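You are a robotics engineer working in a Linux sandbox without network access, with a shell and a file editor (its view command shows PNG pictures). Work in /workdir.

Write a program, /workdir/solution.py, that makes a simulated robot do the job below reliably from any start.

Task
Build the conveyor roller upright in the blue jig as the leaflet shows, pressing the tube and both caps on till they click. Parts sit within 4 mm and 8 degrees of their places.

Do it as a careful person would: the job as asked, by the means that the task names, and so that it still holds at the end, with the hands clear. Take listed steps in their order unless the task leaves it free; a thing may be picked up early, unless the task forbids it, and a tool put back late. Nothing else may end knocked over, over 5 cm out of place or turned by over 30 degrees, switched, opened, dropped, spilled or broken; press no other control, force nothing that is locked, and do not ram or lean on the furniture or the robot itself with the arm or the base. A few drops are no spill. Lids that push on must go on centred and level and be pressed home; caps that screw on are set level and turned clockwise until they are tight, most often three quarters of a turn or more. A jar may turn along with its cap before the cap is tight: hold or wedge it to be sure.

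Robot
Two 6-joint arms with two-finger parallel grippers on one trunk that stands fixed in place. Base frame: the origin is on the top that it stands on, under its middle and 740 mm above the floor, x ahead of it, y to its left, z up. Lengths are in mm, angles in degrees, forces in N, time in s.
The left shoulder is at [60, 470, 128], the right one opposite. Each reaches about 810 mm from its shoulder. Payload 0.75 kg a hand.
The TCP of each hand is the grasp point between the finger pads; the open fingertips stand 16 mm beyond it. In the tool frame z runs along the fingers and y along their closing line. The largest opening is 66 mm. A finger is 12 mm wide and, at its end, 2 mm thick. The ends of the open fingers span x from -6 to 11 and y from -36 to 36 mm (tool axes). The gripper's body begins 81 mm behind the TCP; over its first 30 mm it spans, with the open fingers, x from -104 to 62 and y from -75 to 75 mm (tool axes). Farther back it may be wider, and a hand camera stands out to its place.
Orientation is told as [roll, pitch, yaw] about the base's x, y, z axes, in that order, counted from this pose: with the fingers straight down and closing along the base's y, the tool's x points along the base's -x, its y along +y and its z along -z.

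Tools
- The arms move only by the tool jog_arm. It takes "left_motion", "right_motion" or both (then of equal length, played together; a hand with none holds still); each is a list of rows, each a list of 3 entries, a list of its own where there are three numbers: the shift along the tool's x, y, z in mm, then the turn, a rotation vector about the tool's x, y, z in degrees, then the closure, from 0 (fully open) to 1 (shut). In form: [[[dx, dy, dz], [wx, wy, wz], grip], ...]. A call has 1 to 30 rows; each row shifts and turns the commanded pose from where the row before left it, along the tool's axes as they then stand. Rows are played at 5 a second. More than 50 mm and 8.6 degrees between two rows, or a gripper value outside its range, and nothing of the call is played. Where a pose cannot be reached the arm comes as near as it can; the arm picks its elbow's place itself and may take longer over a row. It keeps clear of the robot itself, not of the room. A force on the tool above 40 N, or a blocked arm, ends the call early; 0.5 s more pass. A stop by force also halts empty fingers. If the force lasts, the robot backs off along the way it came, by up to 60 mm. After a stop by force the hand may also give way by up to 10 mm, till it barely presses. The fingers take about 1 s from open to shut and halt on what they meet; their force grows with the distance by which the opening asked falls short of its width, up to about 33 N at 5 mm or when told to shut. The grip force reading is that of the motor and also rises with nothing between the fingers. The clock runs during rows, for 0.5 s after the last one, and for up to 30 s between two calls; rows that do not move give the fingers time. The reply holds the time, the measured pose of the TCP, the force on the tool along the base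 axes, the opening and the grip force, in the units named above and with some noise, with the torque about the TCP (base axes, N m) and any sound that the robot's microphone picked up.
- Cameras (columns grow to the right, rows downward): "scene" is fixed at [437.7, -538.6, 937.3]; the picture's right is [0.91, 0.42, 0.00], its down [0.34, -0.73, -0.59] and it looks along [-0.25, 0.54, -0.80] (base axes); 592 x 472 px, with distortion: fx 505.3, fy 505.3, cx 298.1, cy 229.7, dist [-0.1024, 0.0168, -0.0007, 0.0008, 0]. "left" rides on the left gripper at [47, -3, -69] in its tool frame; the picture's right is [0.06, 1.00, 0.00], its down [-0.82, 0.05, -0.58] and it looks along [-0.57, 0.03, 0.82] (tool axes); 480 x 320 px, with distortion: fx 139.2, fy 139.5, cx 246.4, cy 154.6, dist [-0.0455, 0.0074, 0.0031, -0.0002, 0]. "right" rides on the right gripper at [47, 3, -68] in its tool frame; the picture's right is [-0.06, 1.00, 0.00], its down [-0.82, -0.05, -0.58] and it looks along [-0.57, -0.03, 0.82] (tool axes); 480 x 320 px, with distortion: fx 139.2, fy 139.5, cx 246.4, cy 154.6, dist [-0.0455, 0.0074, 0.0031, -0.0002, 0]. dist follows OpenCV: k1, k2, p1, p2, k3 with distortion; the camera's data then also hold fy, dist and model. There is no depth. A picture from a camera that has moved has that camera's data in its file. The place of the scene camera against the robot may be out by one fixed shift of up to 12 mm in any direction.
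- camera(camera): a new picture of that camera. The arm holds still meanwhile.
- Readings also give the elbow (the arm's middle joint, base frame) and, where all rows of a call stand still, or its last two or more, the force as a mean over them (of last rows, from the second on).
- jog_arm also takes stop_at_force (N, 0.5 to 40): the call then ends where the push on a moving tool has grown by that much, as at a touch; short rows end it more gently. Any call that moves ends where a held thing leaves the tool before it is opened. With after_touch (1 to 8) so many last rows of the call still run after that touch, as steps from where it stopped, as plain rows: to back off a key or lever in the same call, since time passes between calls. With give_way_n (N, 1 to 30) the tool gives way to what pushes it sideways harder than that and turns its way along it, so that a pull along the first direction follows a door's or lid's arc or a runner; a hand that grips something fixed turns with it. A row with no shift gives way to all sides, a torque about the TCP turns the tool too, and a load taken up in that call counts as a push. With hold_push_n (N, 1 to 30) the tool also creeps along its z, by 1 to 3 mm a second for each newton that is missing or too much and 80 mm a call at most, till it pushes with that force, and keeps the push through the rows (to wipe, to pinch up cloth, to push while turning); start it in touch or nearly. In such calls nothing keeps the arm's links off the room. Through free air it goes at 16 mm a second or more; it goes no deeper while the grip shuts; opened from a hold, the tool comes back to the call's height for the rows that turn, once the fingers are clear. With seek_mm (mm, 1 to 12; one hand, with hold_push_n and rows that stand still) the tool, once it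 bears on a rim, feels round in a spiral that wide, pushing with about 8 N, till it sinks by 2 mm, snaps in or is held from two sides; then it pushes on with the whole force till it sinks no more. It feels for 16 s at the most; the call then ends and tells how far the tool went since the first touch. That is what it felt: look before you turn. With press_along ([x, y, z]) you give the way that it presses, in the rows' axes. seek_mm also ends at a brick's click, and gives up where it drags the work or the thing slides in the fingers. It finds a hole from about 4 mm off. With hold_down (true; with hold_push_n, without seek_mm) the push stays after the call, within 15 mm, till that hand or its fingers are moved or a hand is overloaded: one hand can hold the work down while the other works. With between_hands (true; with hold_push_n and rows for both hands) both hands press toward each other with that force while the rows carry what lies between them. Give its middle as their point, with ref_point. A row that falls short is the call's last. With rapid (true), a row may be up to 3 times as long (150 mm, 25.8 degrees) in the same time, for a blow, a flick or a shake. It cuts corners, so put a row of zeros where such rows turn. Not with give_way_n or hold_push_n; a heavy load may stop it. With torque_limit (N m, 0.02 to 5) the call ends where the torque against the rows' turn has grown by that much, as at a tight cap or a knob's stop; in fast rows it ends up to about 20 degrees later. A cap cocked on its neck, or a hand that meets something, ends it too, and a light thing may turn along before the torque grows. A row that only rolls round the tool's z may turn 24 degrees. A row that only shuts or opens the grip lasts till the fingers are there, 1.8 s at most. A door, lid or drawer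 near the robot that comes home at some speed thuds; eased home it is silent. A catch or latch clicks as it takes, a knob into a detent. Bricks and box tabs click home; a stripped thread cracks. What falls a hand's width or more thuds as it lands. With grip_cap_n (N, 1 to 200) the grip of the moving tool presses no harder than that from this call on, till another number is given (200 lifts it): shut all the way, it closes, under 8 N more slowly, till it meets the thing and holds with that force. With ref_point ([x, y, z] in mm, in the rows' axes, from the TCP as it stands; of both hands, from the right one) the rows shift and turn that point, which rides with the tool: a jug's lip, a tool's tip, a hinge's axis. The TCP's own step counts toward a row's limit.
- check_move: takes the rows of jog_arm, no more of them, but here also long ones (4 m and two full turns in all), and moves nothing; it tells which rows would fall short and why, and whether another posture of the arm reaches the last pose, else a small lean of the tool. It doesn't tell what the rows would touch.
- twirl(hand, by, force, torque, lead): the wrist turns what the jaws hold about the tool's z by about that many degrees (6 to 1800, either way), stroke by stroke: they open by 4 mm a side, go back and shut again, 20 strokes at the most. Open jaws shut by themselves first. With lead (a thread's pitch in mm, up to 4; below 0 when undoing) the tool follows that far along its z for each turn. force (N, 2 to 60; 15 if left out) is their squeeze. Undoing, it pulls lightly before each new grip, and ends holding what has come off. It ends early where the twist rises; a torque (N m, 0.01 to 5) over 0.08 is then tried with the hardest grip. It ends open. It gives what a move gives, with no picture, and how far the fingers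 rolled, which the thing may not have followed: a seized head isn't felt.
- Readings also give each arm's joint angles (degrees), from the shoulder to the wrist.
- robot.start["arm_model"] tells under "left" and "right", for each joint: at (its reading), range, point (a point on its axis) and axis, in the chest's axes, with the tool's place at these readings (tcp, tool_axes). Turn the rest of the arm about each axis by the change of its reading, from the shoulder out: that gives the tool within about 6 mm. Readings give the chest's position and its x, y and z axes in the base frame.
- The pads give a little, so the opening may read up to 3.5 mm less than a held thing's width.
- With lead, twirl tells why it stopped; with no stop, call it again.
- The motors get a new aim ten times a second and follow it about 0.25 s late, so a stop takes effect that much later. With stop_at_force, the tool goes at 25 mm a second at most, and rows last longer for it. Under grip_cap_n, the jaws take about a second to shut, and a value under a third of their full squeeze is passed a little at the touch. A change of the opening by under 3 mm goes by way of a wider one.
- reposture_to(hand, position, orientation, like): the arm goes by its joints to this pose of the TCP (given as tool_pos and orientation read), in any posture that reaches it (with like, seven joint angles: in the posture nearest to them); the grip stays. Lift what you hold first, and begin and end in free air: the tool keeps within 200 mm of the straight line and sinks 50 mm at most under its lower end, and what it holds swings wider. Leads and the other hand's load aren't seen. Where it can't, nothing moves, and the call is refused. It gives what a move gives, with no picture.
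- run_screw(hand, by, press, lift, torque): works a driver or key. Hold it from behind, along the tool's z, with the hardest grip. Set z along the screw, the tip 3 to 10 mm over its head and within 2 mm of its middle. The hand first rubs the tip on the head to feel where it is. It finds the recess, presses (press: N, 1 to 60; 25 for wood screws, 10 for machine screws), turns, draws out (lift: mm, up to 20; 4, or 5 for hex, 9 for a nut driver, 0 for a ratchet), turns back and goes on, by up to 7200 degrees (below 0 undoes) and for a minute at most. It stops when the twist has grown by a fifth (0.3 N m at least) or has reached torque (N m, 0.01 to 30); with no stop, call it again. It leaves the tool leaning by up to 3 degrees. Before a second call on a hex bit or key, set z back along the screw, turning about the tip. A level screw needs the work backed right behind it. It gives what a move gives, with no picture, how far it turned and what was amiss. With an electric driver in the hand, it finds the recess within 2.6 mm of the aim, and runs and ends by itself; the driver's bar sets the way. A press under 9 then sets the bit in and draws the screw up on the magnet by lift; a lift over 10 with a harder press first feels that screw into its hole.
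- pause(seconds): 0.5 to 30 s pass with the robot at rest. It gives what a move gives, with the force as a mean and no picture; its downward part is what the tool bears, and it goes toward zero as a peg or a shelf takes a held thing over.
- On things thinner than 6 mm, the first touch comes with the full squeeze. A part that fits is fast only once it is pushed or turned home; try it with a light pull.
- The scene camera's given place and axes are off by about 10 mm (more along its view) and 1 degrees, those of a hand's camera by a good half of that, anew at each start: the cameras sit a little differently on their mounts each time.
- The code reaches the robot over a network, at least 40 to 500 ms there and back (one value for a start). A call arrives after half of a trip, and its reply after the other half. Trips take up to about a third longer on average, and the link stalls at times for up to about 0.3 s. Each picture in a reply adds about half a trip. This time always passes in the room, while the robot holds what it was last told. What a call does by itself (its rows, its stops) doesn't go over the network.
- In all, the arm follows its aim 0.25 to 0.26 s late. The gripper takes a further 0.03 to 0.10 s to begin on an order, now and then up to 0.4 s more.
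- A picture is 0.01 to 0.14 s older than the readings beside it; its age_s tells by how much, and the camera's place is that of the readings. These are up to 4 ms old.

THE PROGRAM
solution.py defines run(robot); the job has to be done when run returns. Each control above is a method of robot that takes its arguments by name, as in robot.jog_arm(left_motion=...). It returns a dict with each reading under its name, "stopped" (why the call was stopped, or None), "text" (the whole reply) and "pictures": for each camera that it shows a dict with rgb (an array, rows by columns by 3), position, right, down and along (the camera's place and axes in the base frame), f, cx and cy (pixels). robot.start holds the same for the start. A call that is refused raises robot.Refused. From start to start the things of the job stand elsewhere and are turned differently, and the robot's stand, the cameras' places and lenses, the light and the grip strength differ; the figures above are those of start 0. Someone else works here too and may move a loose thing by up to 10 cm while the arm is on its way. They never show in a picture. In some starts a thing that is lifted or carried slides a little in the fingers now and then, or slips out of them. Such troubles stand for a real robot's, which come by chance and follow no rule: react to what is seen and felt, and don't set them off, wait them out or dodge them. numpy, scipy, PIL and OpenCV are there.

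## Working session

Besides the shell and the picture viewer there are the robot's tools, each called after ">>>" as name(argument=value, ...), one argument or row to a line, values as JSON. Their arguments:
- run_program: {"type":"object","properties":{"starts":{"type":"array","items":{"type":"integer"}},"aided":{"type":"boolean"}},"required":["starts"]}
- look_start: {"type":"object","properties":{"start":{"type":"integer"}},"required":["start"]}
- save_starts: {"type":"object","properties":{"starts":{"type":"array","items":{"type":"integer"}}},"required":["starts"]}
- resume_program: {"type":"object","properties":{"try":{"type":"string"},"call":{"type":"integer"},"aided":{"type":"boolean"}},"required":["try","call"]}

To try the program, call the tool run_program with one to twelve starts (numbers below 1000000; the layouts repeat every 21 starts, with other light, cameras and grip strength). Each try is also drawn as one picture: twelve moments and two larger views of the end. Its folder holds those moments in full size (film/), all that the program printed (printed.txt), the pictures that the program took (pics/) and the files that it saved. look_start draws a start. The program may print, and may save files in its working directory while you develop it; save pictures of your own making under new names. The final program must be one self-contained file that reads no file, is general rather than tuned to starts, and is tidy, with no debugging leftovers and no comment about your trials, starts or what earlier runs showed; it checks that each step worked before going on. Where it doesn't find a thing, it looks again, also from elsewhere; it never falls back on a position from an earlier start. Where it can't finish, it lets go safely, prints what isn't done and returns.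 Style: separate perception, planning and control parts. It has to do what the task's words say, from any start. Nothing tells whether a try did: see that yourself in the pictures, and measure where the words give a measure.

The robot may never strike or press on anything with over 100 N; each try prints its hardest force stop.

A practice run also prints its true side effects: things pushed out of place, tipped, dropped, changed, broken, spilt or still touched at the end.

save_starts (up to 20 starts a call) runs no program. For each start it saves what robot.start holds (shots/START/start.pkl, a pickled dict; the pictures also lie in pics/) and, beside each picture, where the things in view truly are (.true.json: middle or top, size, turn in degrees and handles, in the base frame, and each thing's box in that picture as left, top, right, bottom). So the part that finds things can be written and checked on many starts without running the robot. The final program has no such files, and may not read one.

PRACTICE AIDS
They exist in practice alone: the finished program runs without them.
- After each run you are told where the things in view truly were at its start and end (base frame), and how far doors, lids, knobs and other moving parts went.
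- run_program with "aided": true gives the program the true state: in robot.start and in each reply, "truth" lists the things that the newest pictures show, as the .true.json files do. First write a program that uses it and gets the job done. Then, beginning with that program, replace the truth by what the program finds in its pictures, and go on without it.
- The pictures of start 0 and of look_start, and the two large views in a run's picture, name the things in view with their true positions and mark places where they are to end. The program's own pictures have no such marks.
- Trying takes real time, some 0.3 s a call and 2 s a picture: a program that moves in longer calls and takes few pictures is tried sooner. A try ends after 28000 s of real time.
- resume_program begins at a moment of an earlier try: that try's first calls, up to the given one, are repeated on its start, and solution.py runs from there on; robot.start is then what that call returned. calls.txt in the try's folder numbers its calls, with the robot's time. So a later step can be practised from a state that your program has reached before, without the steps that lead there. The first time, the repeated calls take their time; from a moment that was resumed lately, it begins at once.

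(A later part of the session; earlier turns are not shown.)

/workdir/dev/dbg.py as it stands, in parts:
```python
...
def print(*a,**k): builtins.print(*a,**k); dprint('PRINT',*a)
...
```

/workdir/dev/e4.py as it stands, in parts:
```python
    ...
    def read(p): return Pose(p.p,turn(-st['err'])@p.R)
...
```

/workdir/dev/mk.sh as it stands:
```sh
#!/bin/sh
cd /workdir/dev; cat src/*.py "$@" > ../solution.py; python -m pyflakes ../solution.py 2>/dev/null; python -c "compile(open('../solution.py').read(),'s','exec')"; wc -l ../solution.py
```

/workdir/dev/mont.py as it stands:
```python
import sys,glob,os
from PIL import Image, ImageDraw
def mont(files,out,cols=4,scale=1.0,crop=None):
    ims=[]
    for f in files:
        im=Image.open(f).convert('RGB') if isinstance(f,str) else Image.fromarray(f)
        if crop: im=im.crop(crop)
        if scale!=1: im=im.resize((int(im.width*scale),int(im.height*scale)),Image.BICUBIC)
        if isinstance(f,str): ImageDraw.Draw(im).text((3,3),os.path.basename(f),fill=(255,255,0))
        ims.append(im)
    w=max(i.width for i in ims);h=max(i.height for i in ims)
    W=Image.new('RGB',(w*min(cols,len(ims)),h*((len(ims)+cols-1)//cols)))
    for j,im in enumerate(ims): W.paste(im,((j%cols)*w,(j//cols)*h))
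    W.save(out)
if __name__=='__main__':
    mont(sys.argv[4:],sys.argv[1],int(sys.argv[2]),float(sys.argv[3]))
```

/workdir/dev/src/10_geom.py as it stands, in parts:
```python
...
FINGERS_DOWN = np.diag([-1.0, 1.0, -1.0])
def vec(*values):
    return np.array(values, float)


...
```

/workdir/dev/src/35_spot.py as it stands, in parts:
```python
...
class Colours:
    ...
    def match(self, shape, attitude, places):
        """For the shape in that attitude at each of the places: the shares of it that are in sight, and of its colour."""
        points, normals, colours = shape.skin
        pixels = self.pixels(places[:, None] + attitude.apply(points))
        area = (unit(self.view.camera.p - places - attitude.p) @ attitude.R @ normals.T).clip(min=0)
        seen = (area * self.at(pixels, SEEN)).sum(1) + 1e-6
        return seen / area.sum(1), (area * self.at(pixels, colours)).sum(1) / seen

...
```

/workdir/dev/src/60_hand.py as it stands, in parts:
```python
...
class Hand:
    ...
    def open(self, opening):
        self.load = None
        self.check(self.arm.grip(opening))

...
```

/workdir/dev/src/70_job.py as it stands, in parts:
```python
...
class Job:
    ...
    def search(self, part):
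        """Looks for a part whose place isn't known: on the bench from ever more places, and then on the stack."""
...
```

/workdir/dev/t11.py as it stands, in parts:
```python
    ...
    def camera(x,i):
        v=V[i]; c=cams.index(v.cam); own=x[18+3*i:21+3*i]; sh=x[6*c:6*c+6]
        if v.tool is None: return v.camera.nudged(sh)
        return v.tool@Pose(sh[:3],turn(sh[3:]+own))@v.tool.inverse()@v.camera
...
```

```bash
cd /workdir/runs; python - <<'EOF'
import glob,re
for f in sorted(glob.glob('0*/debug.txt')):
    L=open(f).read().split('\n'); part=None
    for i,l in enumerate(L):
        m=re.match(r'== deliver (\w+)',l)
        if m: part=m.group(1)
        if 'heard snap' in l:
            out=[]; pop=False
            for k in L[i-1:i+9]:
                if 'let_go' in k: out.append(k[9:]); break
                if 'pop' in k: pop=True; out.append('POP')
                m=re.search(r'err (\[.*?\]) (\[.*?\]) F (\[.*?\])',k)
                if m: out.append(re.sub(r'\s+',' ',m.group(3)))
            print(f[:-10].ljust(12),part.ljust(6),'POP' if pop else '   ',' '.join(out))
EOF
```

```text
012_start0   tube       [-1. -4.5 -2.7] [0.1 0.9 7.5] [-0.7 0.6 8.4]  ([75.0, 42.0, 124.0], 1)
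012_start0   yellow POP [ 0.4 -4. 2.5] [ 1.7 -2.2 -0.2] [-0.1 8.7 -9.4] [ -0.1 10. -12.9] POP [-6.4 -0.7 -4.2]
012_start0   red        [ 0.3 4.4 12.3] [-0.5 8.1 15.6] [-0.9 7.3 16.8]  ([76.0, 39.0, 201.0], 1)
012_start1   tube       [ 3.2 -3.5 3.7] [ 0.8 -1.2 12.9] [ 1.2 -1.5 16.2]  ([237.0, 199.0, 124.0], 1)
012_start1   yellow     [ 1.7 -1.6 11. ] [ 1. -1.8 16.6] [ 3.3 -1.2 19.6]  ([238.0, 199.0, 174.0], 1)
012_start1   red        [ 2.1 -3.1 6.2] [ 0.7 -2.2 12.8] [ 1.2 -3.1 19.2]  ([237.0, 200.0, 201.0], 2)
012_start13  tube       [ 1.5 -5.5 2.7] [ 0.4 -2.9 6.5] [0.6 1.5 7.2]  ([124.0, 39.0, 124.0], 0)
012_start13  yellow     [ 1.2 -2.1 8.2] [0.4 1.3 7.2] [ 1.1 3.3 10.8]  ([124.0, 39.0, 174.0], 1)
012_start13  red        [ 0.3 10.9 9.1] [ 0.3 6.5 12. ] [ 1.1 9.2 13.9]  ([124.0, 41.0, 201.0], 3)
013_start10  tube       [-0.2 -1.1 -0.1] [ 0. -6.6 3.1] [-0.4 -2.5 6.8]  ([75.0, 40.0, 124.0], 0)
013_start10  yellow     [-0.2 -3.3 11.5] [ 1.3 -5. 17.4] [ 0.8 -4.5 19.6]  ([75.0, 38.0, 174.0], 1)
013_start10  red        [-0.5 13.1 4.1] [-0.5 7.3 10.5] [ 1.1 4.6 16.5]  ([74.0, 38.0, 201.0], 2)
013_start12  tube       [-0.5 -1.1 0.6] [ 3.6 -3.5 -0.4] [ 3.8 -1.7 9.5]  ([237.0, 273.0, 124.0], 0)
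013_start12  yellow POP [ 4.2 -3.5 13.8] POP [-0.8 -0.1 19.1] [ 0.1 -2.2 23.6] [ 1.3 -0.6 25.7] [ 1.7 -0.3 32.6]  ([239.0, 272.0, 174.0], 1)
013_start12  red        [ 1.6 -1. 9.3] [ 2.3 -2.7 17.4] [ 1. -2. 19.7]  ([239.0, 270.0, 201.0], 2)
013_start14  tube       [-0.6 1.8 3.2] [-1. -1.7 8.5] [ 0.5 -1.5 12.3]  ([75.0, 37.0, 125.0], 2)
013_start14  yellow     [-0.7 -4.3 16. ] [ 0.5 -5.2 17.3] [ 0.2 -5.7 18.4]  ([75.0, 38.0, 174.0], 0)
013_start14  red        [-0.3 4.4 10. ] [-1.2 7. 14.4] [ 1. 6.9 16.7]  ([76.0, 41.0, 201.0], 2)
013_start2   tube       [-0.1 0.2 6.7] [ 1.9 -1.8 11.3]  ([238.0, 200.0, 124.0], 1)
013_start2   yellow POP [ 2.7 -4.8 10. ] [-0.2 -0.3 16.6] POP [-0.1 -1. 18.8]  ([237.0, 202.0, 174.0], 0)
013_start2   red        [ 0.8 -0.7 7.9] [ 4.1 -3.6 15.1] [ 2.2 -1.2 19.8]  ([238.0, 201.0, 201.0], 2)
013_start3   tube       [0.9 1.6 4.8] [-0.1 1.6 7.9] [ 0.7 2.6 10.2]  ([130.0, -24.0, 124.0], 1)
013_start3   yellow     [ 0.4 6.1 10.1] [ 0.8 3.2 14.2] [ 0.6 4.8 16.6]  ([130.0, -23.0, 174.0], 1)
013_start3   red        [ 0.7 10.2 10.2] [ 2. 7.2 15.5] [ 1.4 6.9 18.7]  ([130.0, -25.0, 201.0], 0)
013_start4   tube       [-1.3 2.6 2.2] [ 0.6 0.6 13.3] [ 1.2 -0.1 16.8]  ([237.0, 200.0, 124.0], 1)
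013_start4   yellow     [ 1.9 -0.9 13.5] [ 0.4 0.3 14.9] [ 2. -0.9 18.5]  ([238.0, 198.0, 175.0], 1)
013_start4   red        [-0.1 -1.8 11.3] [ 2.4 -3.8 18. ] [ 1.9 -3.2 20.7]  ([237.0, 200.0, 201.0], 1)
013_start5   tube       [-0.6 2.4 1.9] [-0.7 -1.4 10.8] [ 1.1 -1.8 16.3]  ([239.0, 200.0, 124.0], 1)
013_start5   yellow     [-0.9 -1.9 13. ] [-0.6 -2.1 18. ] [-0.8 -1.5 19.4]  ([239.0, 201.0, 174.0], 1)
013_start5   red        [ 2. -3.2 12.1] [ 1.4 -3.1 15.6] [ 1.5 -3.7 16.9]  ([238.0, 201.0, 201.0], 0)
013_start6   tube       [ 3.8 -3.9 -0.1] [ 3. -4.1 6.3] [ 2.3 -2.2 10.1]  ([238.0, 201.0, 124.0], 1)
013_start6   yellow POP [ 2.2 -3. 7.5] [ 1.8 -1.6 14.2] POP [ 1.8 -2.4 18.4]  ([237.0, 202.0, 174.0], 0)
013_start6   red        [-1.7 1.6 3.2] [ 2.2 -2.8 12.2]  ([238.0, 196.0, 201.0], 0)
013_start8   tube       [ 0.7 -1.8 0.7] [ 0.4 -0.2 6. ] [ 1.1 -2.2 8.8]  ([125.0, -12.0, 124.0], 1)
013_start8   yellow POP [ 0.9 -3.9 7.2] POP [ 0.5 -5.5 17. ] [ 1.4 -4.9 17.4] [ 1. -3.5 21. ] [ 0.7 -4.1 22.7]  ([125.0, -10.0, 174.0], 1)
013_start8   red        [ 2. 7.5 10.7] [ 1.6 6.5 17. ] [ 1.7 7.5 18.8]  ([125.0, -9.0, 201.0], 1)
013_start9   tube       [ 2.3 -3.6 -1. ] [-0.5 1.3 3.6] [ 3. -1.3 9.7]  ([237.0, 201.0, 124.0], 0)
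013_start9   yellow     [ 2.6 -2.7 9.6] [ 1.1 -0.3 13.7] [ 0.9 -0.5 16.2]  ([238.0, 200.0, 174.0], 1)
013_start9   red        [ 2.7 -2.6 6.3] [ 3.5 -5.1 10.9] [ 0.7 -1.7 10.5]  ([237.0, 202.0, 201.0], 1)
```

```bash
cd /workdir; cat > solution.py <<'EOF'
def run(robot):
    def show(tag, r):
        t = robot.camera(camera="scene").get("truth") or []
        print(tag, r["left_tool_pos"], r["left_contact_force"], r.get("heard"), r.get("stopped"),
              [(x["centre"][2], x["tilt"]) for x in t if x["name"].split()[0] in ("steel", "black", "roller", "yellow")])
    def step(dz, n=1):
        return robot.jog_arm(left_motion=[[[0, 0, dz], [0, 0, 0], 1.0]] * n)
    show("up", step(-3, 9))
    show("down", step(3, 6))
    for k in range(10):
        r = step(2); show("down", r)
    show("up", step(-3, 7))
EOF
```

```text
(no output)
```

>>> resume_program(
  try="013_start2",
  call=227,
  aided=true,
)

```text
start 2: the program ran to its end; ended at 385 s after 26 calls; force stops 0; side effects: roller bearing is still touched; picture: runs/016_start2/film.png
truly, at the start (base frame, mm): steel spindle middle [488.0, 375.0, 104.0], turned -135.0 degrees; black drive pulley middle [185.0, 75.0, 23.0], turned -127.0 degrees; roller tube middle [150.0, -49.0, 50.0], turned 97.0 degrees; yellow bearing cap middle [69.0, 237.0, 14.0], turned -40.0 degrees; red spindle cap middle [137.0, 185.0, 10.0], turned 6.0 degrees; leaflet middle [441.0, 64.0, 133.0], turned -148.0 degrees
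truly, at the end (base frame, mm): steel spindle middle [237.0, 202.0, 110.0], turned 178.0 degrees; black drive pulley middle [236.0, 202.0, 65.0], turned -76.0 degrees; roller tube middle [236.0, 203.0, 133.0], turned 127.0 degrees; yellow bearing cap middle [237.0, 203.0, 183.0], turned -14.0 degrees; red spindle cap middle [137.0, 185.0, 10.0], turned 6.0 degrees; leaflet middle [441.0, 64.0, 133.0], turned -148.0 degrees
up [239.7, 203.2, 221.2] [-2.8, 2.8, -8.4] None None [(110.0, 0), (65.0, 0), (147.0, 1), (197.0, 1)]
down [240.4, 202.2, 209.9] [1.2, -2.0, -1.3] None None [(110.0, 0), (65.0, 0), (135.0, 0), (185.0, 0)]
down [240.4, 202.3, 208.4] [2.0, -3.5, -0.2] None None [(110.0, 0), (65.0, 0), (133.0, 0), (183.0, 0)]
down [240.7, 202.0, 206.4] [1.2, -2.0, 0.5] None None [(110.0, 1), (65.0, 0), (131.0, 0), (181.0, 0)]
down [240.2, 202.1, 204.2] [2.3, -3.0, -0.4] None None [(110.0, 1), (65.0, 0), (129.0, 0), (179.0, 0)]
down [239.8, 202.2, 202.0] [1.1, -2.4, -0.7] None None [(110.0, 1), (65.0, 0), (127.0, 0), (177.0, 0)]
down [239.8, 202.2, 200.6] [0.6, -1.9, 0.0] None None [(110.0, 0), (65.0, 0), (125.0, 0), (175.0, 0)]
down [240.0, 201.8, 199.7] [3.9, -3.5, 7.3] None None [(110.0, 0), (65.0, 0), (125.0, 0), (175.0, 0)]
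down [240.0, 201.8, 199.0] [1.7, -4.0, 10.6] None None [(110.0, 0), (65.0, 0), (124.0, 0), (174.0, 0)]
down [240.1, 201.5, 199.0] [1.4, -3.6, 12.2] None None [(110.0, 0), (65.0, 0), (124.0, 0), (174.0, 0)]
down [240.2, 200.9, 199.0] [1.8, -2.6, 14.8] None None [(110.0, 1), (65.0, 1), (124.0, 1), (174.0, 1)]
down [240.3, 200.6, 199.0] [0.8, -2.2, 16.8] None None [(110.0, 1), (65.0, 1), (124.0, 1), (174.0, 1)]
up [238.6, 203.4, 207.4] [-3.5, 4.4, -8.1] None None [(110.0, 1), (65.0, 0), (133.0, 0), (183.0, 0)]
```

```bash
cd /workdir; cat > solution.py <<'EOF'
def run(robot):
    def show(tag, r):
        t = robot.camera(camera="scene").get("truth") or []
        print(tag, r["left_tool_pos"], r["left_contact_force"], r["left_wrist_torque"], r.get("heard"), r.get("stopped"),
              [(x["centre"][2], x["tilt"]) for x in t if x["name"].split()[0] in ("steel", "black", "roller", "yellow")])
    def step(dz, n=1):
        return robot.jog_arm(left_motion=[[[0, 0, dz], [0, 0, 0], 1.0]] * n)
    for k in range(11):
        r = step(2); show("down", r)
EOF
```

```text
(no output)
```

>>> resume_program(
  try="013_start9",
  call=234,
  aided=true,
)

```text
start 9: the program ran to its end; ended at 260 s after 22 calls; force stops 0; side effects: roller bearing is still touched; picture: runs/017_start9/film.png
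truly, at the start (base frame, mm): steel spindle middle [488.0, 375.0, 104.0], turned -135.0 degrees; black drive pulley middle [374.0, 260.0, 23.0], turned 62.0 degrees; roller tube middle [163.0, 81.0, 50.0], turned 4.0 degrees; yellow bearing cap middle [24.0, 151.0, 14.0], turned -26.0 degrees; red spindle cap middle [526.0, 150.0, 10.0], turned -95.0 degrees; leaflet middle [320.0, -63.0, 133.0], turned -130.0 degrees
truly, at the end (base frame, mm): steel spindle middle [238.0, 199.0, 110.0], turned 178.0 degrees; black drive pulley middle [238.0, 200.0, 66.0], turned 35.0 degrees; roller tube middle [239.0, 198.0, 125.0], turned 20.0 degrees; yellow bearing cap middle [240.0, 196.0, 175.0], turned -22.0 degrees; red spindle cap middle [526.0, 150.0, 10.0], turned -95.0 degrees; leaflet middle [320.0, -63.0, 133.0], turned -130.0 degrees
down [232.7, 195.0, 197.6] [0.2, -1.7, 4.5] [0.31, 0.11, -0.01] None None [(110.0, 1), (65.0, 1), (124.0, 1), (174.0, 1)]
down [233.1, 194.6, 197.6] [-0.7, 1.4, 3.8] [0.3, 0.07, -0.03] None None [(110.0, 1), (65.0, 1), (124.0, 1), (175.0, 1)]
down [233.8, 193.6, 197.7] [0.5, -1.9, 9.0] [0.34, 0.05, -0.05] None None [(110.0, 1), (65.0, 1), (125.0, 2), (175.0, 2)]
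down [234.2, 193.2, 197.7] [1.8, -2.7, 11.9] [0.35, 0.07, -0.02] None None [(110.0, 2), (66.0, 2), (125.0, 2), (175.0, 2)]
down [234.6, 192.9, 197.8] [0.2, -1.8, 14.9] [0.35, 0.07, -0.06] None None [(110.0, 2), (66.0, 2), (125.0, 2), (175.0, 2)]
down [234.7, 192.9, 197.8] [0.7, -0.5, 16.7] [0.35, 0.06, -0.02] None None [(110.0, 2), (66.0, 2), (125.0, 2), (175.0, 2)]
down [234.7, 192.8, 197.6] [0.4, -0.8, 17.5] [0.32, 0.07, -0.02] pop None [(110.0, 2), (66.0, 2), (125.0, 2), (175.0, 2)]
down [234.6, 192.6, 197.5] [2.1, 0.7, 20.2] [0.37, 0.07, -0.04] None None [(110.0, 2), (66.0, 2), (125.0, 2), (175.0, 2)]
down [234.6, 192.4, 197.5] [0.3, 2.2, 25.0] [0.44, 0.07, -0.04] None None [(110.0, 2), (66.0, 2), (125.0, 2), (175.0, 2)]
down [234.7, 192.2, 197.1] [0.4, 0.4, 27.2] [0.48, 0.04, -0.07] None None [(110.0, 2), (66.0, 2), (125.0, 2), (175.0, 2)]
down [234.8, 192.1, 197.1] [-0.2, 1.9, 28.5] [0.47, 0.05, -0.08] None None [(110.0, 2), (66.0, 2), (125.0, 2), (175.0, 2)]
```

```bash
cd /workdir; cat > solution.py <<'EOF'
def run(robot):
    def show(tag, r):
        t = robot.camera(camera="scene").get("truth") or []
        print(tag, r["left_tool_pos"], r["left_contact_force"], r.get("heard"), r.get("stopped"),
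              [(x["centre"][2], x["tilt"]) for x in t if x["name"].split()[0] in ("steel", "black", "roller", "yellow")])
    def step(dz, n=1):
        return robot.jog_arm(left_motion=[[[0, 0, dz], [0, 0, 0], 1.0]] * n)
    show("up", step(-3, 13))
    show("down", step(3, 12))
    for k in range(12):
        r = step(2); show("down", r)
    show("up", step(-3, 10))
EOF
```

```text
(no output)
```

>>> resume_program(
  try="013_start2",
  call=227,
  aided=true,
)

```text
start 2: the program ran to its end; ended at 391 s after 30 calls; force stops 0; side effects: roller bearing is still touched; picture: runs/018_start2/film.png
truly, at the start (base frame, mm): steel spindle middle [488.0, 375.0, 104.0], turned -135.0 degrees; black drive pulley middle [185.0, 75.0, 23.0], turned -127.0 degrees; roller tube middle [150.0, -49.0, 50.0], turned 97.0 degrees; yellow bearing cap middle [69.0, 237.0, 14.0], turned -40.0 degrees; red spindle cap middle [137.0, 185.0, 10.0], turned 6.0 degrees; leaflet middle [441.0, 64.0, 133.0], turned -148.0 degrees
truly, at the end (base frame, mm): steel spindle middle [237.0, 202.0, 110.0], turned 178.0 degrees; black drive pulley middle [237.0, 202.0, 65.0], turned -76.0 degrees; roller tube middle [237.0, 203.0, 135.0], turned 127.0 degrees; yellow bearing cap middle [237.0, 203.0, 185.0], turned -14.0 degrees; red spindle cap middle [137.0, 185.0, 10.0], turned 6.0 degrees; leaflet middle [441.0, 64.0, 133.0], turned -148.0 degrees
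up [239.6, 203.8, 232.4] [-2.4, 2.0, -8.7] None None [(110.0, 0), (65.0, 0), (158.0, 1), (208.0, 1)]
down [240.5, 202.4, 204.3] [0.9, -1.4, -1.3] None None [(110.0, 1), (65.0, 0), (129.0, 0), (179.0, 0)]
down [240.4, 202.5, 202.1] [1.6, -3.1, -0.2] None None [(110.0, 1), (65.0, 0), (127.0, 0), (177.0, 0)]
down [240.5, 202.5, 200.8] [1.4, -1.6, -0.2] None None [(110.0, 1), (65.0, 0), (126.0, 0), (176.0, 0)]
down [240.5, 202.5, 199.9] [2.6, -1.4, 5.3] None None [(110.0, 0), (65.0, 0), (125.0, 0), (175.0, 0)]
down [240.4, 201.6, 199.0] [2.1, -2.7, 10.6] None None [(110.0, 1), (65.0, 0), (124.0, 0), (174.0, 0)]
down [240.4, 201.3, 199.0] [1.3, -2.1, 13.2] None None [(110.0, 1), (65.0, 0), (124.0, 0), (174.0, 0)]
down [240.6, 201.1, 198.9] [1.2, -2.1, 15.5] None None [(110.0, 1), (65.0, 1), (124.0, 1), (174.0, 0)]
down [240.1, 201.7, 198.7] [0.4, -2.6, 18.5] None None [(110.0, 1), (65.0, 0), (124.0, 0), (174.0, 0)]
down [240.3, 201.3, 198.6] [1.0, -2.2, 21.4] None None [(110.0, 1), (65.0, 0), (124.0, 0), (174.0, 0)]
down [240.3, 201.2, 198.6] [1.1, -0.9, 22.7] None None [(110.0, 1), (65.0, 0), (124.0, 0), (174.0, 0)]
down [240.4, 200.6, 198.8] [0.7, -1.1, 24.8] None None [(110.0, 1), (65.0, 1), (124.0, 1), (174.0, 1)]
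down [240.7, 200.2, 198.5] [1.3, -1.0, 27.7] None None [(110.0, 1), (65.0, 1), (124.0, 1), (174.0, 1)]
down [240.9, 199.9, 197.6] [0.9, -1.5, 28.6] None None [(110.0, 1), (65.0, 1), (124.0, 1), (174.0, 1)]
up [239.0, 203.3, 207.4] [-2.7, 5.7, -7.9] None None [(110.0, 0), (65.0, 0), (135.0, 1), (185.0, 1)]
```

```bash
cd /workdir; cat > solution.py <<'EOF'
def run(robot):
    def show(tag, r):
        t = robot.camera(camera="scene").get("truth") or []
        print(tag, r["left_tool_pos"], r["left_contact_force"], r["left_gripper_width"], r.get("heard"), r.get("stopped"),
              [(x["centre"][2], x["tilt"]) for x in t if x["name"].split()[0] in ("steel", "black", "roller", "yellow")])
    def step(dz, n=1, g=1.0):
        return robot.jog_arm(left_motion=[[[0, 0, dz], [0, 0, 0], g]] * n)
    step(0, 2, 0.0)
    show("down open", step(4, 9, 0.0))
    show("shut", step(0, 3))
    for k in range(6):
        r = step(2); show("down", r)
    show("up", step(-3, 14))
    show("down", step(3, 8))
    for k in range(9):
        r = step(2); show("down", r)
    show("up", step(-3, 10))
EOF
```

```text
(no output)
```

>>> resume_program(
  try="013_start2",
  call=227,
  aided=true,
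)

```text
start 2: the program ran to its end; ended at 405 s after 41 calls; force stops 0; side effects: roller tube is still touched; picture: runs/019_start2/film.png
truly, at the start (base frame, mm): steel spindle middle [488.0, 375.0, 104.0], turned -135.0 degrees; black drive pulley middle [185.0, 75.0, 23.0], turned -127.0 degrees; roller tube middle [150.0, -49.0, 50.0], turned 97.0 degrees; yellow bearing cap middle [69.0, 237.0, 14.0], turned -40.0 degrees; red spindle cap middle [137.0, 185.0, 10.0], turned 6.0 degrees; leaflet middle [441.0, 64.0, 133.0], turned -148.0 degrees
truly, at the end (base frame, mm): steel spindle middle [236.0, 203.0, 110.0], turned 179.0 degrees; black drive pulley middle [236.0, 203.0, 79.0], turned -71.0 degrees; roller tube middle [236.0, 204.0, 138.0], turned 132.0 degrees; yellow bearing cap middle [236.0, 205.0, 188.0], turned -10.0 degrees; red spindle cap middle [137.0, 185.0, 10.0], turned 6.0 degrees; leaflet middle [441.0, 64.0, 133.0], turned -148.0 degrees
down open [239.9, 201.4, 170.1] [0.2, -1.1, 3.1] 66.0 None None [(110.0, 0), (65.0, 0), (124.0, 0), (174.0, 0)]
shut [239.9, 200.9, 168.7] [2.1, -3.3, 11.5] 49.2 snap None [(110.0, 0), (65.0, 0), (124.0, 0), (174.0, 0)]
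down [240.0, 200.4, 168.6] [2.5, -1.3, 14.0] 49.2 None None [(110.0, 0), (65.0, 0), (124.0, 0), (174.0, 0)]
down [239.9, 200.5, 168.5] [0.4, -0.4, 14.0] 49.2 None None [(110.0, 0), (65.0, 0), (124.0, 0), (174.0, 0)]
down [239.8, 200.4, 168.4] [1.6, -2.0, 17.4] 49.2 None None [(110.0, 0), (65.0, 0), (124.0, 0), (174.0, 0)]
down [240.2, 199.7, 168.1] [1.0, -1.1, 18.8] 49.2 None None [(110.0, 1), (65.0, 1), (124.0, 1), (174.0, 1)]
down [240.0, 199.7, 166.5] [0.8, -2.2, 19.4] 49.0 None None [(110.0, 0), (65.0, 0), (124.0, 0), (174.0, 0)]
down [239.5, 199.5, 164.7] [1.5, -3.3, 20.4] 49.0 None None [(110.0, 0), (65.0, 0), (124.0, 0), (174.0, 0)]
up [238.7, 203.0, 187.2] [-3.4, 2.6, -9.2] 49.0 None None [(110.0, 1), (87.0, 1), (146.0, 1), (197.0, 1)]
down [239.7, 201.7, 173.1] [0.1, -0.3, -0.7] 49.0 None None [(110.0, 1), (73.0, 1), (132.0, 1), (182.0, 1)]
down [239.5, 201.9, 170.6] [-0.1, 0.0, -0.2] 49.0 None None [(110.0, 1), (71.0, 1), (130.0, 1), (180.0, 1)]
down [239.6, 202.0, 169.4] [0.0, -0.5, -0.8] 49.0 None None [(110.0, 1), (69.0, 1), (128.0, 1), (178.0, 1)]
down [239.5, 202.0, 167.1] [0.5, -0.7, -0.5] 49.0 None None [(110.0, 1), (67.0, 1), (126.0, 1), (176.0, 1)]
down [239.4, 202.1, 165.2] [1.2, -0.7, 3.2] 49.0 None None [(110.0, 1), (65.0, 1), (124.0, 1), (175.0, 1)]
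down [239.7, 201.3, 165.1] [1.3, -2.0, 6.7] 49.0 None None [(110.0, 1), (65.0, 1), (124.0, 1), (174.0, 1)]
down [240.4, 200.4, 164.8] [1.3, -3.7, 13.7] 49.0 None None [(110.0, 0), (65.0, 0), (124.0, 0), (174.0, 0)]
down [240.5, 200.3, 164.8] [1.8, -3.1, 16.5] 49.0 None None [(110.0, 0), (65.0, 0), (124.0, 0), (174.0, 0)]
down [240.5, 199.9, 164.7] [1.5, -3.1, 17.7] 49.0 None None [(110.0, 0), (65.0, 0), (124.0, 0), (174.0, 0)]
down [240.4, 199.9, 164.6] [0.1, -1.2, 20.6] 49.0 None None [(110.0, 0), (65.0, 0), (124.0, 0), (174.0, 0)]
up [238.7, 203.4, 177.8] [-4.2, 4.1, -7.7] 49.0 None None [(110.0, 1), (78.0, 1), (137.0, 1), (188.0, 1)]
```

```bash
cd /workdir; cat dev/src/10_geom.py > solution.py; cat >> solution.py <<'EOF'
def run(robot):
    def show(tag, r):
        t = robot.camera(camera="scene").get("truth") or []
        print(tag, r["left_tool_pos"], r["left_contact_force"], r["left_wrist_torque"], r.get("heard"), r.get("stopped"),
              [(x["centre"], x["tilt"]) for x in t if x["name"].split()[0] in ("yellow",)])
    r = robot.start
    R = Rotation.from_euler("xyz", r["left_orientation"], degrees=True).as_matrix() @ FINGERS_DOWN
    def step(d):
        return robot.jog_arm(left_motion=[[(R.T @ d).tolist(), [0, 0, 0], 1.0]])
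    for k in range(18):
        e = vec(231.3, 197.0, 0) - r["left_tool_pos"]; e[2] = 0
        r = step(0.8 * e + vec(0, 0, -1.5 * (k > 1))); show("down", r)
EOF
```

```text
(no output)
```

>>> resume_program(
  try="013_start9",
  call=234,
  aided=true,
)

```text
start 9: the program ran to its end; ended at 267 s after 36 calls; force stops 0; side effects: roller bearing is still touched; picture: runs/020_start9/film.png
truly, at the start (base frame, mm): steel spindle middle [488.0, 375.0, 104.0], turned -135.0 degrees; black drive pulley middle [374.0, 260.0, 23.0], turned 62.0 degrees; roller tube middle [163.0, 81.0, 50.0], turned 4.0 degrees; yellow bearing cap middle [24.0, 151.0, 14.0], turned -26.0 degrees; red spindle cap middle [526.0, 150.0, 10.0], turned -95.0 degrees; leaflet middle [320.0, -63.0, 133.0], turned -130.0 degrees
truly, at the end (base frame, mm): steel spindle middle [237.0, 201.0, 110.0], turned 178.0 degrees; black drive pulley middle [237.0, 201.0, 65.0], turned 35.0 degrees; roller tube middle [237.0, 200.0, 124.0], turned 19.0 degrees; yellow bearing cap middle [237.0, 200.0, 174.0], turned -23.0 degrees; red spindle cap middle [526.0, 150.0, 10.0], turned -95.0 degrees; leaflet middle [320.0, -63.0, 133.0], turned -130.0 degrees
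down [232.6, 195.3, 197.6] [0.8, -3.0, 1.0] [0.09, -0.01, 0.01] None None [([238.0, 200.0, 174.0], 1)]
down [232.5, 195.4, 197.6] [2.1, -2.6, 0.2] [-0.04, -0.1, 0.01] None None [([238.0, 200.0, 174.0], 1)]
down [231.5, 196.9, 197.4] [3.8, -6.4, 5.0] [0.22, -0.03, -0.02] None None [([237.0, 201.0, 174.0], 0)]
down [231.3, 197.2, 197.4] [3.1, -5.3, 6.9] [0.29, 0.03, -0.04] None None [([237.0, 201.0, 174.0], 0)]
down [231.6, 197.1, 197.4] [3.1, -4.9, 9.2] [0.32, 0.0, -0.01] None None [([237.0, 201.0, 174.0], 0)]
down [231.3, 197.4, 197.4] [3.4, -5.2, 9.9] [0.28, -0.03, -0.03] None None [([237.0, 202.0, 174.0], 0)]
down [231.5, 197.2, 197.4] [2.9, -4.8, 11.9] [0.32, -0.02, -0.07] None None [([237.0, 201.0, 174.0], 0)]
down [231.5, 197.3, 197.4] [2.2, -4.9, 12.8] [0.36, -0.01, -0.1] None None [([237.0, 201.0, 174.0], 0)]
down [231.4, 197.1, 197.3] [2.4, -3.7, 14.8] [0.3, 0.05, -0.06] None None [([237.0, 201.0, 174.0], 0)]
down [231.4, 197.1, 197.3] [2.9, -3.6, 16.2] [0.35, -0.01, -0.1] None None [([237.0, 201.0, 174.0], 0)]
down [231.4, 197.2, 197.3] [2.9, -2.8, 16.5] [0.33, 0.07, -0.09] None None [([237.0, 201.0, 174.0], 0)]
down [231.5, 197.0, 197.2] [2.2, -1.2, 19.2] [0.33, 0.07, -0.1] None None [([237.0, 201.0, 174.0], 0)]
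down [231.3, 197.1, 197.1] [2.1, -1.5, 20.7] [0.31, 0.09, -0.13] None None [([237.0, 201.0, 174.0], 0)]
down [231.4, 197.0, 197.1] [3.6, -1.3, 21.1] [0.3, 0.05, -0.07] None None [([237.0, 201.0, 174.0], 0)]
down [231.6, 196.4, 196.9] [1.8, 1.1, 26.2] [0.38, 0.04, -0.04] pop None [([238.0, 200.0, 174.0], 0)]
down [231.9, 196.2, 196.6] [1.4, 0.6, 29.1] [0.49, 0.02, -0.02] None None [([238.0, 200.0, 174.0], 0)]
down [231.7, 196.5, 196.6] [1.0, -0.6, 30.0] [0.46, 0.02, -0.01] None None [([238.0, 200.0, 174.0], 0)]
down [231.4, 196.6, 196.5] [2.9, 0.9, 32.8] [0.44, 0.07, -0.06] None None [([237.0, 200.0, 174.0], 0)]
```

```bash
cd /workdir/dev; ./mk.sh dbg.py; cd ../runs; python - <<'EOF'
import glob,re,collections,numpy as np
S=collections.defaultdict(list)
for f in sorted(glob.glob('01[23]*/debug.txt')):
    for l in open(f):
        m=re.match(r'      (\w+) t\S+ c(\d+) p \[(.*?)\] err \[(.*?)\] \[.*?\] F \[(.*?)\]',l)
        if m:
            F=np.array(m.group(5).split(),float); e=np.array(m.group(4).split(),float); S[m.group(1)].append((F[2],e[2],f[:-10],int(m.group(2))))
for k,v in S.items():
    a=np.array([x[0] for x in v]); e=np.array([x[1] for x in v]); print(k,len(v),'Fz',np.percentile(a,[0,50,95,99,100]).round(1),'ez',np.percentile(e,[0,1,5,50,95,99,100]).round(1))
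    if k in('follow','grasp','line_up','enter','settle','lift','rise'): print('    ',[x for x in v if x[0]>9.5 and 'start7' not in x[2] and 'start11' not in x[2]])
EOF
grep -c feel_in 013_*/debug.txt; sed -n 279,290p 013_start6/debug.txt | cut -c1-220; sed -n 367,384p 013_start2/debug.txt | cut -c1-220
```

```text
1996 ../solution.py
follow 694 Fz [-13.2  -1.    4.5   6.8  25.1] ez [-19.4  -6.9  -4.4  -0.4   5.3   7.9  15.6]
     []
grasp 102 Fz [-2.8  3.3  4.4  4.6  4.7] ez [-9.  -8.9 -5.2 -0.5  1.3  2.   2.5]
     []
lower 1569 Fz [-7.5  2.8  5.1 17.9 26.6] ez [-8.4 -4.6 -2.1  0.1  2.4  5.3  7.2]
settle 168 Fz [-8.8 -1.1 10.3 19.1 23.4] ez [-12.8 -10.1  -4.6   0.3   2.6   4.6   6.2]
     [(np.float64(10.5), np.float64(1.9), '013_start6', 329), (np.float64(17.9), np.float64(1.8), '013_start6', 330), (np.float64(23.4), np.float64(1.7), '013_start6', 331), (np.float64(10.4), np.float64(-2.7), '013_start9', 252)]
relax 269 Fz [-7.2 -1.8  2.8  4.7 25.2] ez [-10.1  -1.9  -1.4   0.    0.7   2.    7.4]
fetch 55 Fz [-9.  -6.  -4.6 -4.3 -4.2] ez [-5.  -4.8 -3.8 -0.2  1.8  3.3  3.4]
line_up 80 Fz [-7.9  2.6  5.3 10.  25.5] ez [-10.2  -9.3  -7.5  -0.6   1.5   4.4  13.5]
     []
thread 18 Fz [-6.   3.7  4.8  5.5  5.7] ez [-6.4 -5.8 -3.4  0.5  3.1  3.8  4. ]
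push_home 329 Fz [-5.3  9.6 25.4 32.2 37.3] ez [-1.9 -1.2 -0.3  2.3  8.8  9.6 10.8]
rise 160 Fz [-10.9  -5.2  -3.3  -0.3   2.1] ez [-13.5 -11.   -3.4  -0.2   4.7   8.7  10.5]
     []
lift 174 Fz [-9.7 -5.9 -4.1 -3.4 -3. ] ez [-6.1 -5.2 -3.5 -0.3  2.5  5.9  6.6]
     []
enter 71 Fz [-7.2  2.5  5.2 11.5 25.4] ez [-9.4 -8.8 -5.   0.8  3.3  3.8  4.1]
     []
013_start10/debug.txt:2
013_start11/debug.txt:9
013_start12/debug.txt:2
013_start14/debug.txt:0
013_start2/debug.txt:0
013_start3/debug.txt:0
013_start4/debug.txt:2
013_start5/debug.txt:1
013_start6/debug.txt:2
013_start7/debug.txt:0
013_start8/debug.txt:3
013_start9/debug.txt:0
== deliver yellow cap left real 401 truth ([50.0, -104.0, 66.0], 1)
      follow t303.5 c224 p [253.9 169.2 274.1] err [-2.   2.5  8.7] [-1.  -0.7  0.3] F [ 3.7 -8.1  2.9] w 34.6 foot [252.8 171.3 238.9]
 - line_up ([258.0, 169.0, 251.0], 4)
  pic41 load True (array([-0.9,  0.1,  1. , -0.2, -2. ,  0. ]), 73, 194) H [ 1.5  0.2 36.1] slant -1.7 truth ([258.0, 170.0, 251.0], 4)
  pic41 target False d [-1.1  2.3  1.7] yaw -0.9 dskew [-0.9  0.1 -0. ] own [-0.1 -0.   0.   0.   0.   0.  -0.2  0.   0. ] sup [72 35  0 80] [69 53  0 88] skew [-3.7 -0.9 -2.9] base [234.8 203.2  -4.8]
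  pic41 target False d [ 1.3  4.7 -6.8] yaw 0.8 dskew [-1.5  0.7 -0. ] own [-0.1 -0.3 -0.   0.   0.   0.  -0.1  0.5 -0. ] sup [64 32  0 48] [65 53  0 88] skew [-3.7 -0.9 -2.9] base [234.8 203.2  -4.8]
PRINT Trying again: the camera doesn't show what was expected.
      relax t305.9 c226 p [253.9 169.4 273.7] err [ 0.   0.2 -0.4] [-0.1 -0.  -0. ] F [ 2.4 -3.2  2.5] w 34.6 foot [254.7 171.9 237.6]
      rise t306.8 c227 p [253.9 169.4 273.7] err [0. 0. 0.] [0. 0. 0.] F [ 2.  -2.9  1.6] w 34.6 foot [254.7 171.9 237.6]
== deliver yellow cap left real 414 truth ([258.0, 169.0, 251.0], 4)
      follow t308.1 c228 p [254.3 168.7 297.4] err [ 0.4 -0.7 -2.6] [ 0.   0.  -0.2] F [-5.5  6.2 -6.3] w 34.6 foot [253.6 170.3 261.3]
      follow t313.0 c229 p [277.8 204.1 300.3] err [0.  0.9 0.3] [-0.2 -0.2 -0.1] F [ 5.4 -6.7  4.9] w 34.6 foot [275.3 204.2 264.2]
== deliver red cap left real 590 truth ([137.0, 185.0, 56.0], 0)
      follow t461.0 c299 p [136.4 186.9 299.4] err [ 0.2  0.9 -0.6] [ 0.3 -0.  -0.1] F [-1.3  5.8 -5.5] w 19.8 foot [137.6 187.5 277.7]
      follow t466.2 c300 p [255.1 177.1 298.9] err [ 1.1 -0.  -1.1] [ 0.3  0.  -0.1] F [-4.7  6.9 -6.5] w 19.8 foot [254.2 178.9 277.2]
      follow t467.9 c301 p [253.7 177.3 255.5] err [-0.3  0.2  0.7] [-0.1  0.   0.3] F [ 4.5 -7.9  4.5] w 19.6 foot [252.8 178.9 233.8]
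 - line_up ([251.0, 177.0, 246.0], 1)
  pic55 load True (array([-0.3, -0.1,  0.4, -0.2,  0.1, -0. ]), 81, 32) H [-1.   0.1 22.2] slant -6.5 truth ([251.0, 177.0, 246.0], 1)
  pic55 target True d [ 0.1 -0.1  3. ] yaw 3.2 dskew [ 0.2 -0.4  0.1] own [-0.2 -0.7  0.   0.   0.   0.   0.2  0.3  0.   0.1  0.4  0. ] sup [61 54  0 62 79] [ 63  51   0  16 173] skew [ 0.3 -0.7  3.4] base [238.3 204.4  
      line_up t470.9 c303 p [250.6 178.7 249.7] err [-1.1  0.6 -0.6] [-0.1  0.  -0.1] F [-0.7 -0.2  1.4] w 19.6 foot [249.7 180.  227.5]
  pic56 load True (array([-0.1, -0. ,  0.1, -0.2,  0.1, -0. ]), 81, 32) H [-1.   0.1 22.3] slant -6.4 truth ([248.0, 179.0, 239.0], 3)
  pic56 target False d [-0.2 -0.   0.2] yaw 0.1 dskew [-0.  0. -0.] own [ 0. -0.  0.  0.  0.  0. -0.  0. -0. -0.  0.  0.] sup [48 39  0  0 79] [ 58  51   0   0 173] skew [ 0.3 -0.7  3.4] base [238.3 204.4   1.1]
  pic56 target False d [0.1 0.4 0.6] yaw 0.2 dskew [-0.4  0.2  0. ] own [-0. -0. -0.  0.  0.  0. -0.  0.  0. -0.  0.  0.] sup [56 45  0  0 79] [ 57  51   0   0 173] skew [ 0.3 -0.7  3.4] base [238.3 204.4   1.1]
PRINT Trying again: the camera doesn't show what was expected.
      relax t473.9 c305 p [250.5 179.2 248.1] err [-0.1  0.5 -1.6] [ 0.5  0.3 -0. ] F [-0.4  0.2 -0.1] w 19.6 foot [249.5 180.6 225.8]
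      rise t475.3 c306 p [250.7 179.5 248.8] err [ 0.2  0.3 -0.6] [-0.1 -0.1  0. ] F [-2.8  3.2 -5. ] w 19.6 foot [249.7 180.9 226.5]
== deliver red cap left real 615 truth ([248.0, 180.0, 240.0], 3)
      follow t477.1 c307 p [251.5 179.8 298.5] err [ 0.8  0.3 -1.5] [-0.3 -0.1  0. ] F [-4.2  6.9 -5.1] w 19.6 foot [250.7 181.2 276.2]
      follow t482.3 c308 p [270.  203.7 302.2] err [ 0.7 -1.   2.2] [ 0.  -0.   0.1] F [ 5.1 -6.3  5.8] w 19.6 foot [268.5 203.8 279.9]
      follow t483.9 c309 p [268.7 205.2 259.3] err [-0.6  0.5  3.9] [-0.7 -0.7  0.1] F [ 5.8 -5.7  4.4] w 19.6 foot [267.5 205.  237. ]
```

```bash
cd /workdir/runs; sed -n 427,458p 013_start6/debug.txt | cut -c1-240; python - <<'EOF'
import sys; sys.path.insert(0,'/workdir/dev')
from mont import mont
import glob
mont(['013_start6/ov_041_T1.jpg','013_start2/ov_056_T1.jpg']+sorted(glob.glob('013_start6/ov_06[0-9]_T1.jpg'))[-3:-1],'/tmp/m.png',4,0.75)
print(sorted(glob.glob('013_start6/ov_06[0-9]_T1.jpg')))
EOF
```

```text
== deliver red cap left real 589 truth ([371.0, 217.0, 57.0], 1)
      follow t425.9 c337 p [374.6 215.7 244.6] err [ 1.7  0.  -5.4] [ 0.4  0.1 -0.1] F [-6.7  4.7 -4.9] w 19.4 foot [372.9 217.  222. ]
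      follow t428.9 c338 p [246.7 179.2 259.5] err [0.4 0.7 3.1] [-0.3 -0.2 -0.2] F [ 4.9 -6.1  3.6] w 19.4 foot [245.5 181.7 237. ]
 - line_up ([249.0, 181.0, 248.0], 2)
  pic60 load True (array([ 0.5, -0. ,  2.5, -0.2, -0.6, -0. ]), 90, 32) H [ 2.5  0.3 25.1] slant -2.6 truth ([249.0, 181.0, 247.0], 2)
  pic60 target True d [-0.   2.3  3.4] yaw 0.4 dskew [-0.4  0.7 -0. ] own [-0.9 -0.2 -0.   0.   0.   0.   0.2  0.1  0.   0.3  0.   0. ] sup [68 55  0 93 77] [ 58  52   0  15 182] skew [-4.  -0.2 -2.9] base [232.  206.    2.3]
      line_up t430.9 c340 p [247.5 182.1 255. ] err [ 1.2 -0.6  0.8] [-0.4  0.1 -0. ] F [ 5.1 -7.7  4.3] w 19.4 foot [245.9 185.1 230.1]
  pic61 load True (array([-0.1, -0. ,  0.2, -0.3, -0.3, -0. ]), 90, 31) H [ 2.3  0.3 25.2] slant -2.9 truth ([249.0, 184.0, 243.0], 2)
  pic61 target True d [ 0.2 -0.1  0. ] yaw -0.1 dskew [-0.  0.  0.] own [-0. -0. -0.  0.  0.  0. -0. -0.  0.  0. -0.  0.] sup [75 46  0  0 68] [ 54  54   0   0 183] skew [-4.1 -0.2 -2.9] base [232.2 206.    2.4]
  pic61 target True d [-2.1  3.   2.4] yaw -0.3 dskew [-0.  1. -0.] own [-0. -0. -0.  0.  0.  0.  0. -0. -0.  0. -0.  0.] sup [76 49  0  0 39] [ 56  51   0   0 174] skew [-4.1 -0.2 -2.9] base [232.2 206.    2.4]
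 - enter ([249.0, 184.0, 243.0], 2)
      enter t433.6 c342 p [232.3 206.7 253.4] err [-0.9  0.9  1. ] [-0.2 -0.3 -0.1] F [ 3.6 -6.3  4. ] w 19.4 foot [230.8 209.8 228.3]
  pic62 load True (array([ 0.1, -0.1, -0.1, -0. ,  0.9, -0. ]), 80, 31) H [ 2.7  0.2 25.1] slant -2.1 truth ([235.0, 209.0, 241.0], 3)
  pic62 target True d [-0.1 -0.5  0.1] yaw 0.3 dskew [-0.1 -0.  -0.3] own [-0. -0. -0.  0.  0.  0. -0. -0.  0. -0. -0. -0.] sup [61  0 33 71 75] [ 54   0   6  32 113] skew [-4.2 -0.3 -3.2] base [232.1 205.5   2.5]
      lower t435.2 c344 p [232.7 205.9 248.7] err [-0.4  0.5 -0.4] [0.2 0.1 0.2] F [ 2.3 -3.8  4.2] w 19.4 foot [230.9 209.1 223.7]
      lower t436.1 c345 p [233.2 205.4 245.4] err [ 0.1 -0.   0.7] [ 0.  -0.  -0.3] F [ 3.  -4.4  3.4] w 19.4 foot [231.5 208.5 220.4]
      lower t437.0 c346 p [232.9 205.5 239.9] err [-0.2  0.1 -0.5] [ 0.1  0.  -0.1] F [ 2.  -4.   4.1] w 19.4 foot [231.1 208.7 214.9]
      lower t437.9 c347 p [233.5 205.1 236.6] err [ 0.4 -0.3 -0. ] [-0.1 -0.1  0. ] F [ 1.7 -2.8  2.6] w 19.4 foot [231.8 208.2 211.6]
      lower t438.8 c348 p [233.8 204.7 232.5] err [ 0.7 -0.7 -0.8] [-0.1 -0.1  0.1] F [ 2.6 -3.8  3.3] w 19.4 foot [232.1 207.8 207.5]
      lower t439.7 c349 p [234.  205.5 230.6] err [0.9 0.1 0.6] [-0.1 -0.1  0.1] F [ 3.3 -6.   3. ] w 19.4 foot [232.3 208.6 205.6]
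      lower t440.6 c350 p [233.5 205.1 228.8] err [ 0.4 -0.3  2.1] [-0.5 -0.5  0.1] F [ 4.9 -4.4 12.7] w 19.4 foot [232.  208.  203.8]
      lower t441.5 c351 p [234.2 203.8 228.7] err [ 1.1 -1.6  5.2] [-1.  -0.6  0.2] F [ 1.2 -1.1 18.4] w 19.4 foot [232.7 206.5 203.7]
 - feel_in ([237.0, 206.0, 217.0], 1)
      relax t442.4 c352 p [234.5 204.1 228.9] err [0.3 0.3 0.2] [-0.1 -0.  -0. ] F [-1.7  1.6  3.2] w 19.4 foot [233.  206.7 203.8]
   !! jog_arm call 353 t 454.4 stopped stopped in row 3 (left hand): it sank and bears again, or is held from two sides; the commanded pose is now the measured one heard snap
 - push_home ([238.0, 197.0, 201.0], 0)
      push_home t456.2 c355 p [235.8 194.3 212.9] err [ 0.6 -0.2  2.2] [-0.4 -0.3  0. ] F [ 2.2 -2.8 12.2] w 19.4 foot [235.  196.3 187.8]
 - let_go ([238.0, 196.0, 201.0], 0)
      relax t457.1 c356 p [235.8 194.4 213. ] err [0.  0.1 0.1] [0. 0. 0.] F [-1.7  2.6 -4.4] w 19.4 foot [235.  196.4 187.9]
   grip 43.0 -> 43.5 0.0
      rise t459.5 c358 p [236.1 194.  244.6] err [ 0.3 -0.3  1.6] [-0.  -0.1  0.3] F [-2.   2.3 -4.1] w 43.5
== inspect red cap left real 663 truth ([237.0, 201.0, 201.0], 0)
['013_start6/ov_060_T1.jpg', '013_start6/ov_061_T1.jpg', '013_start6/ov_062_T1.jpg', '013_start6/ov_063_T1.jpg']
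```

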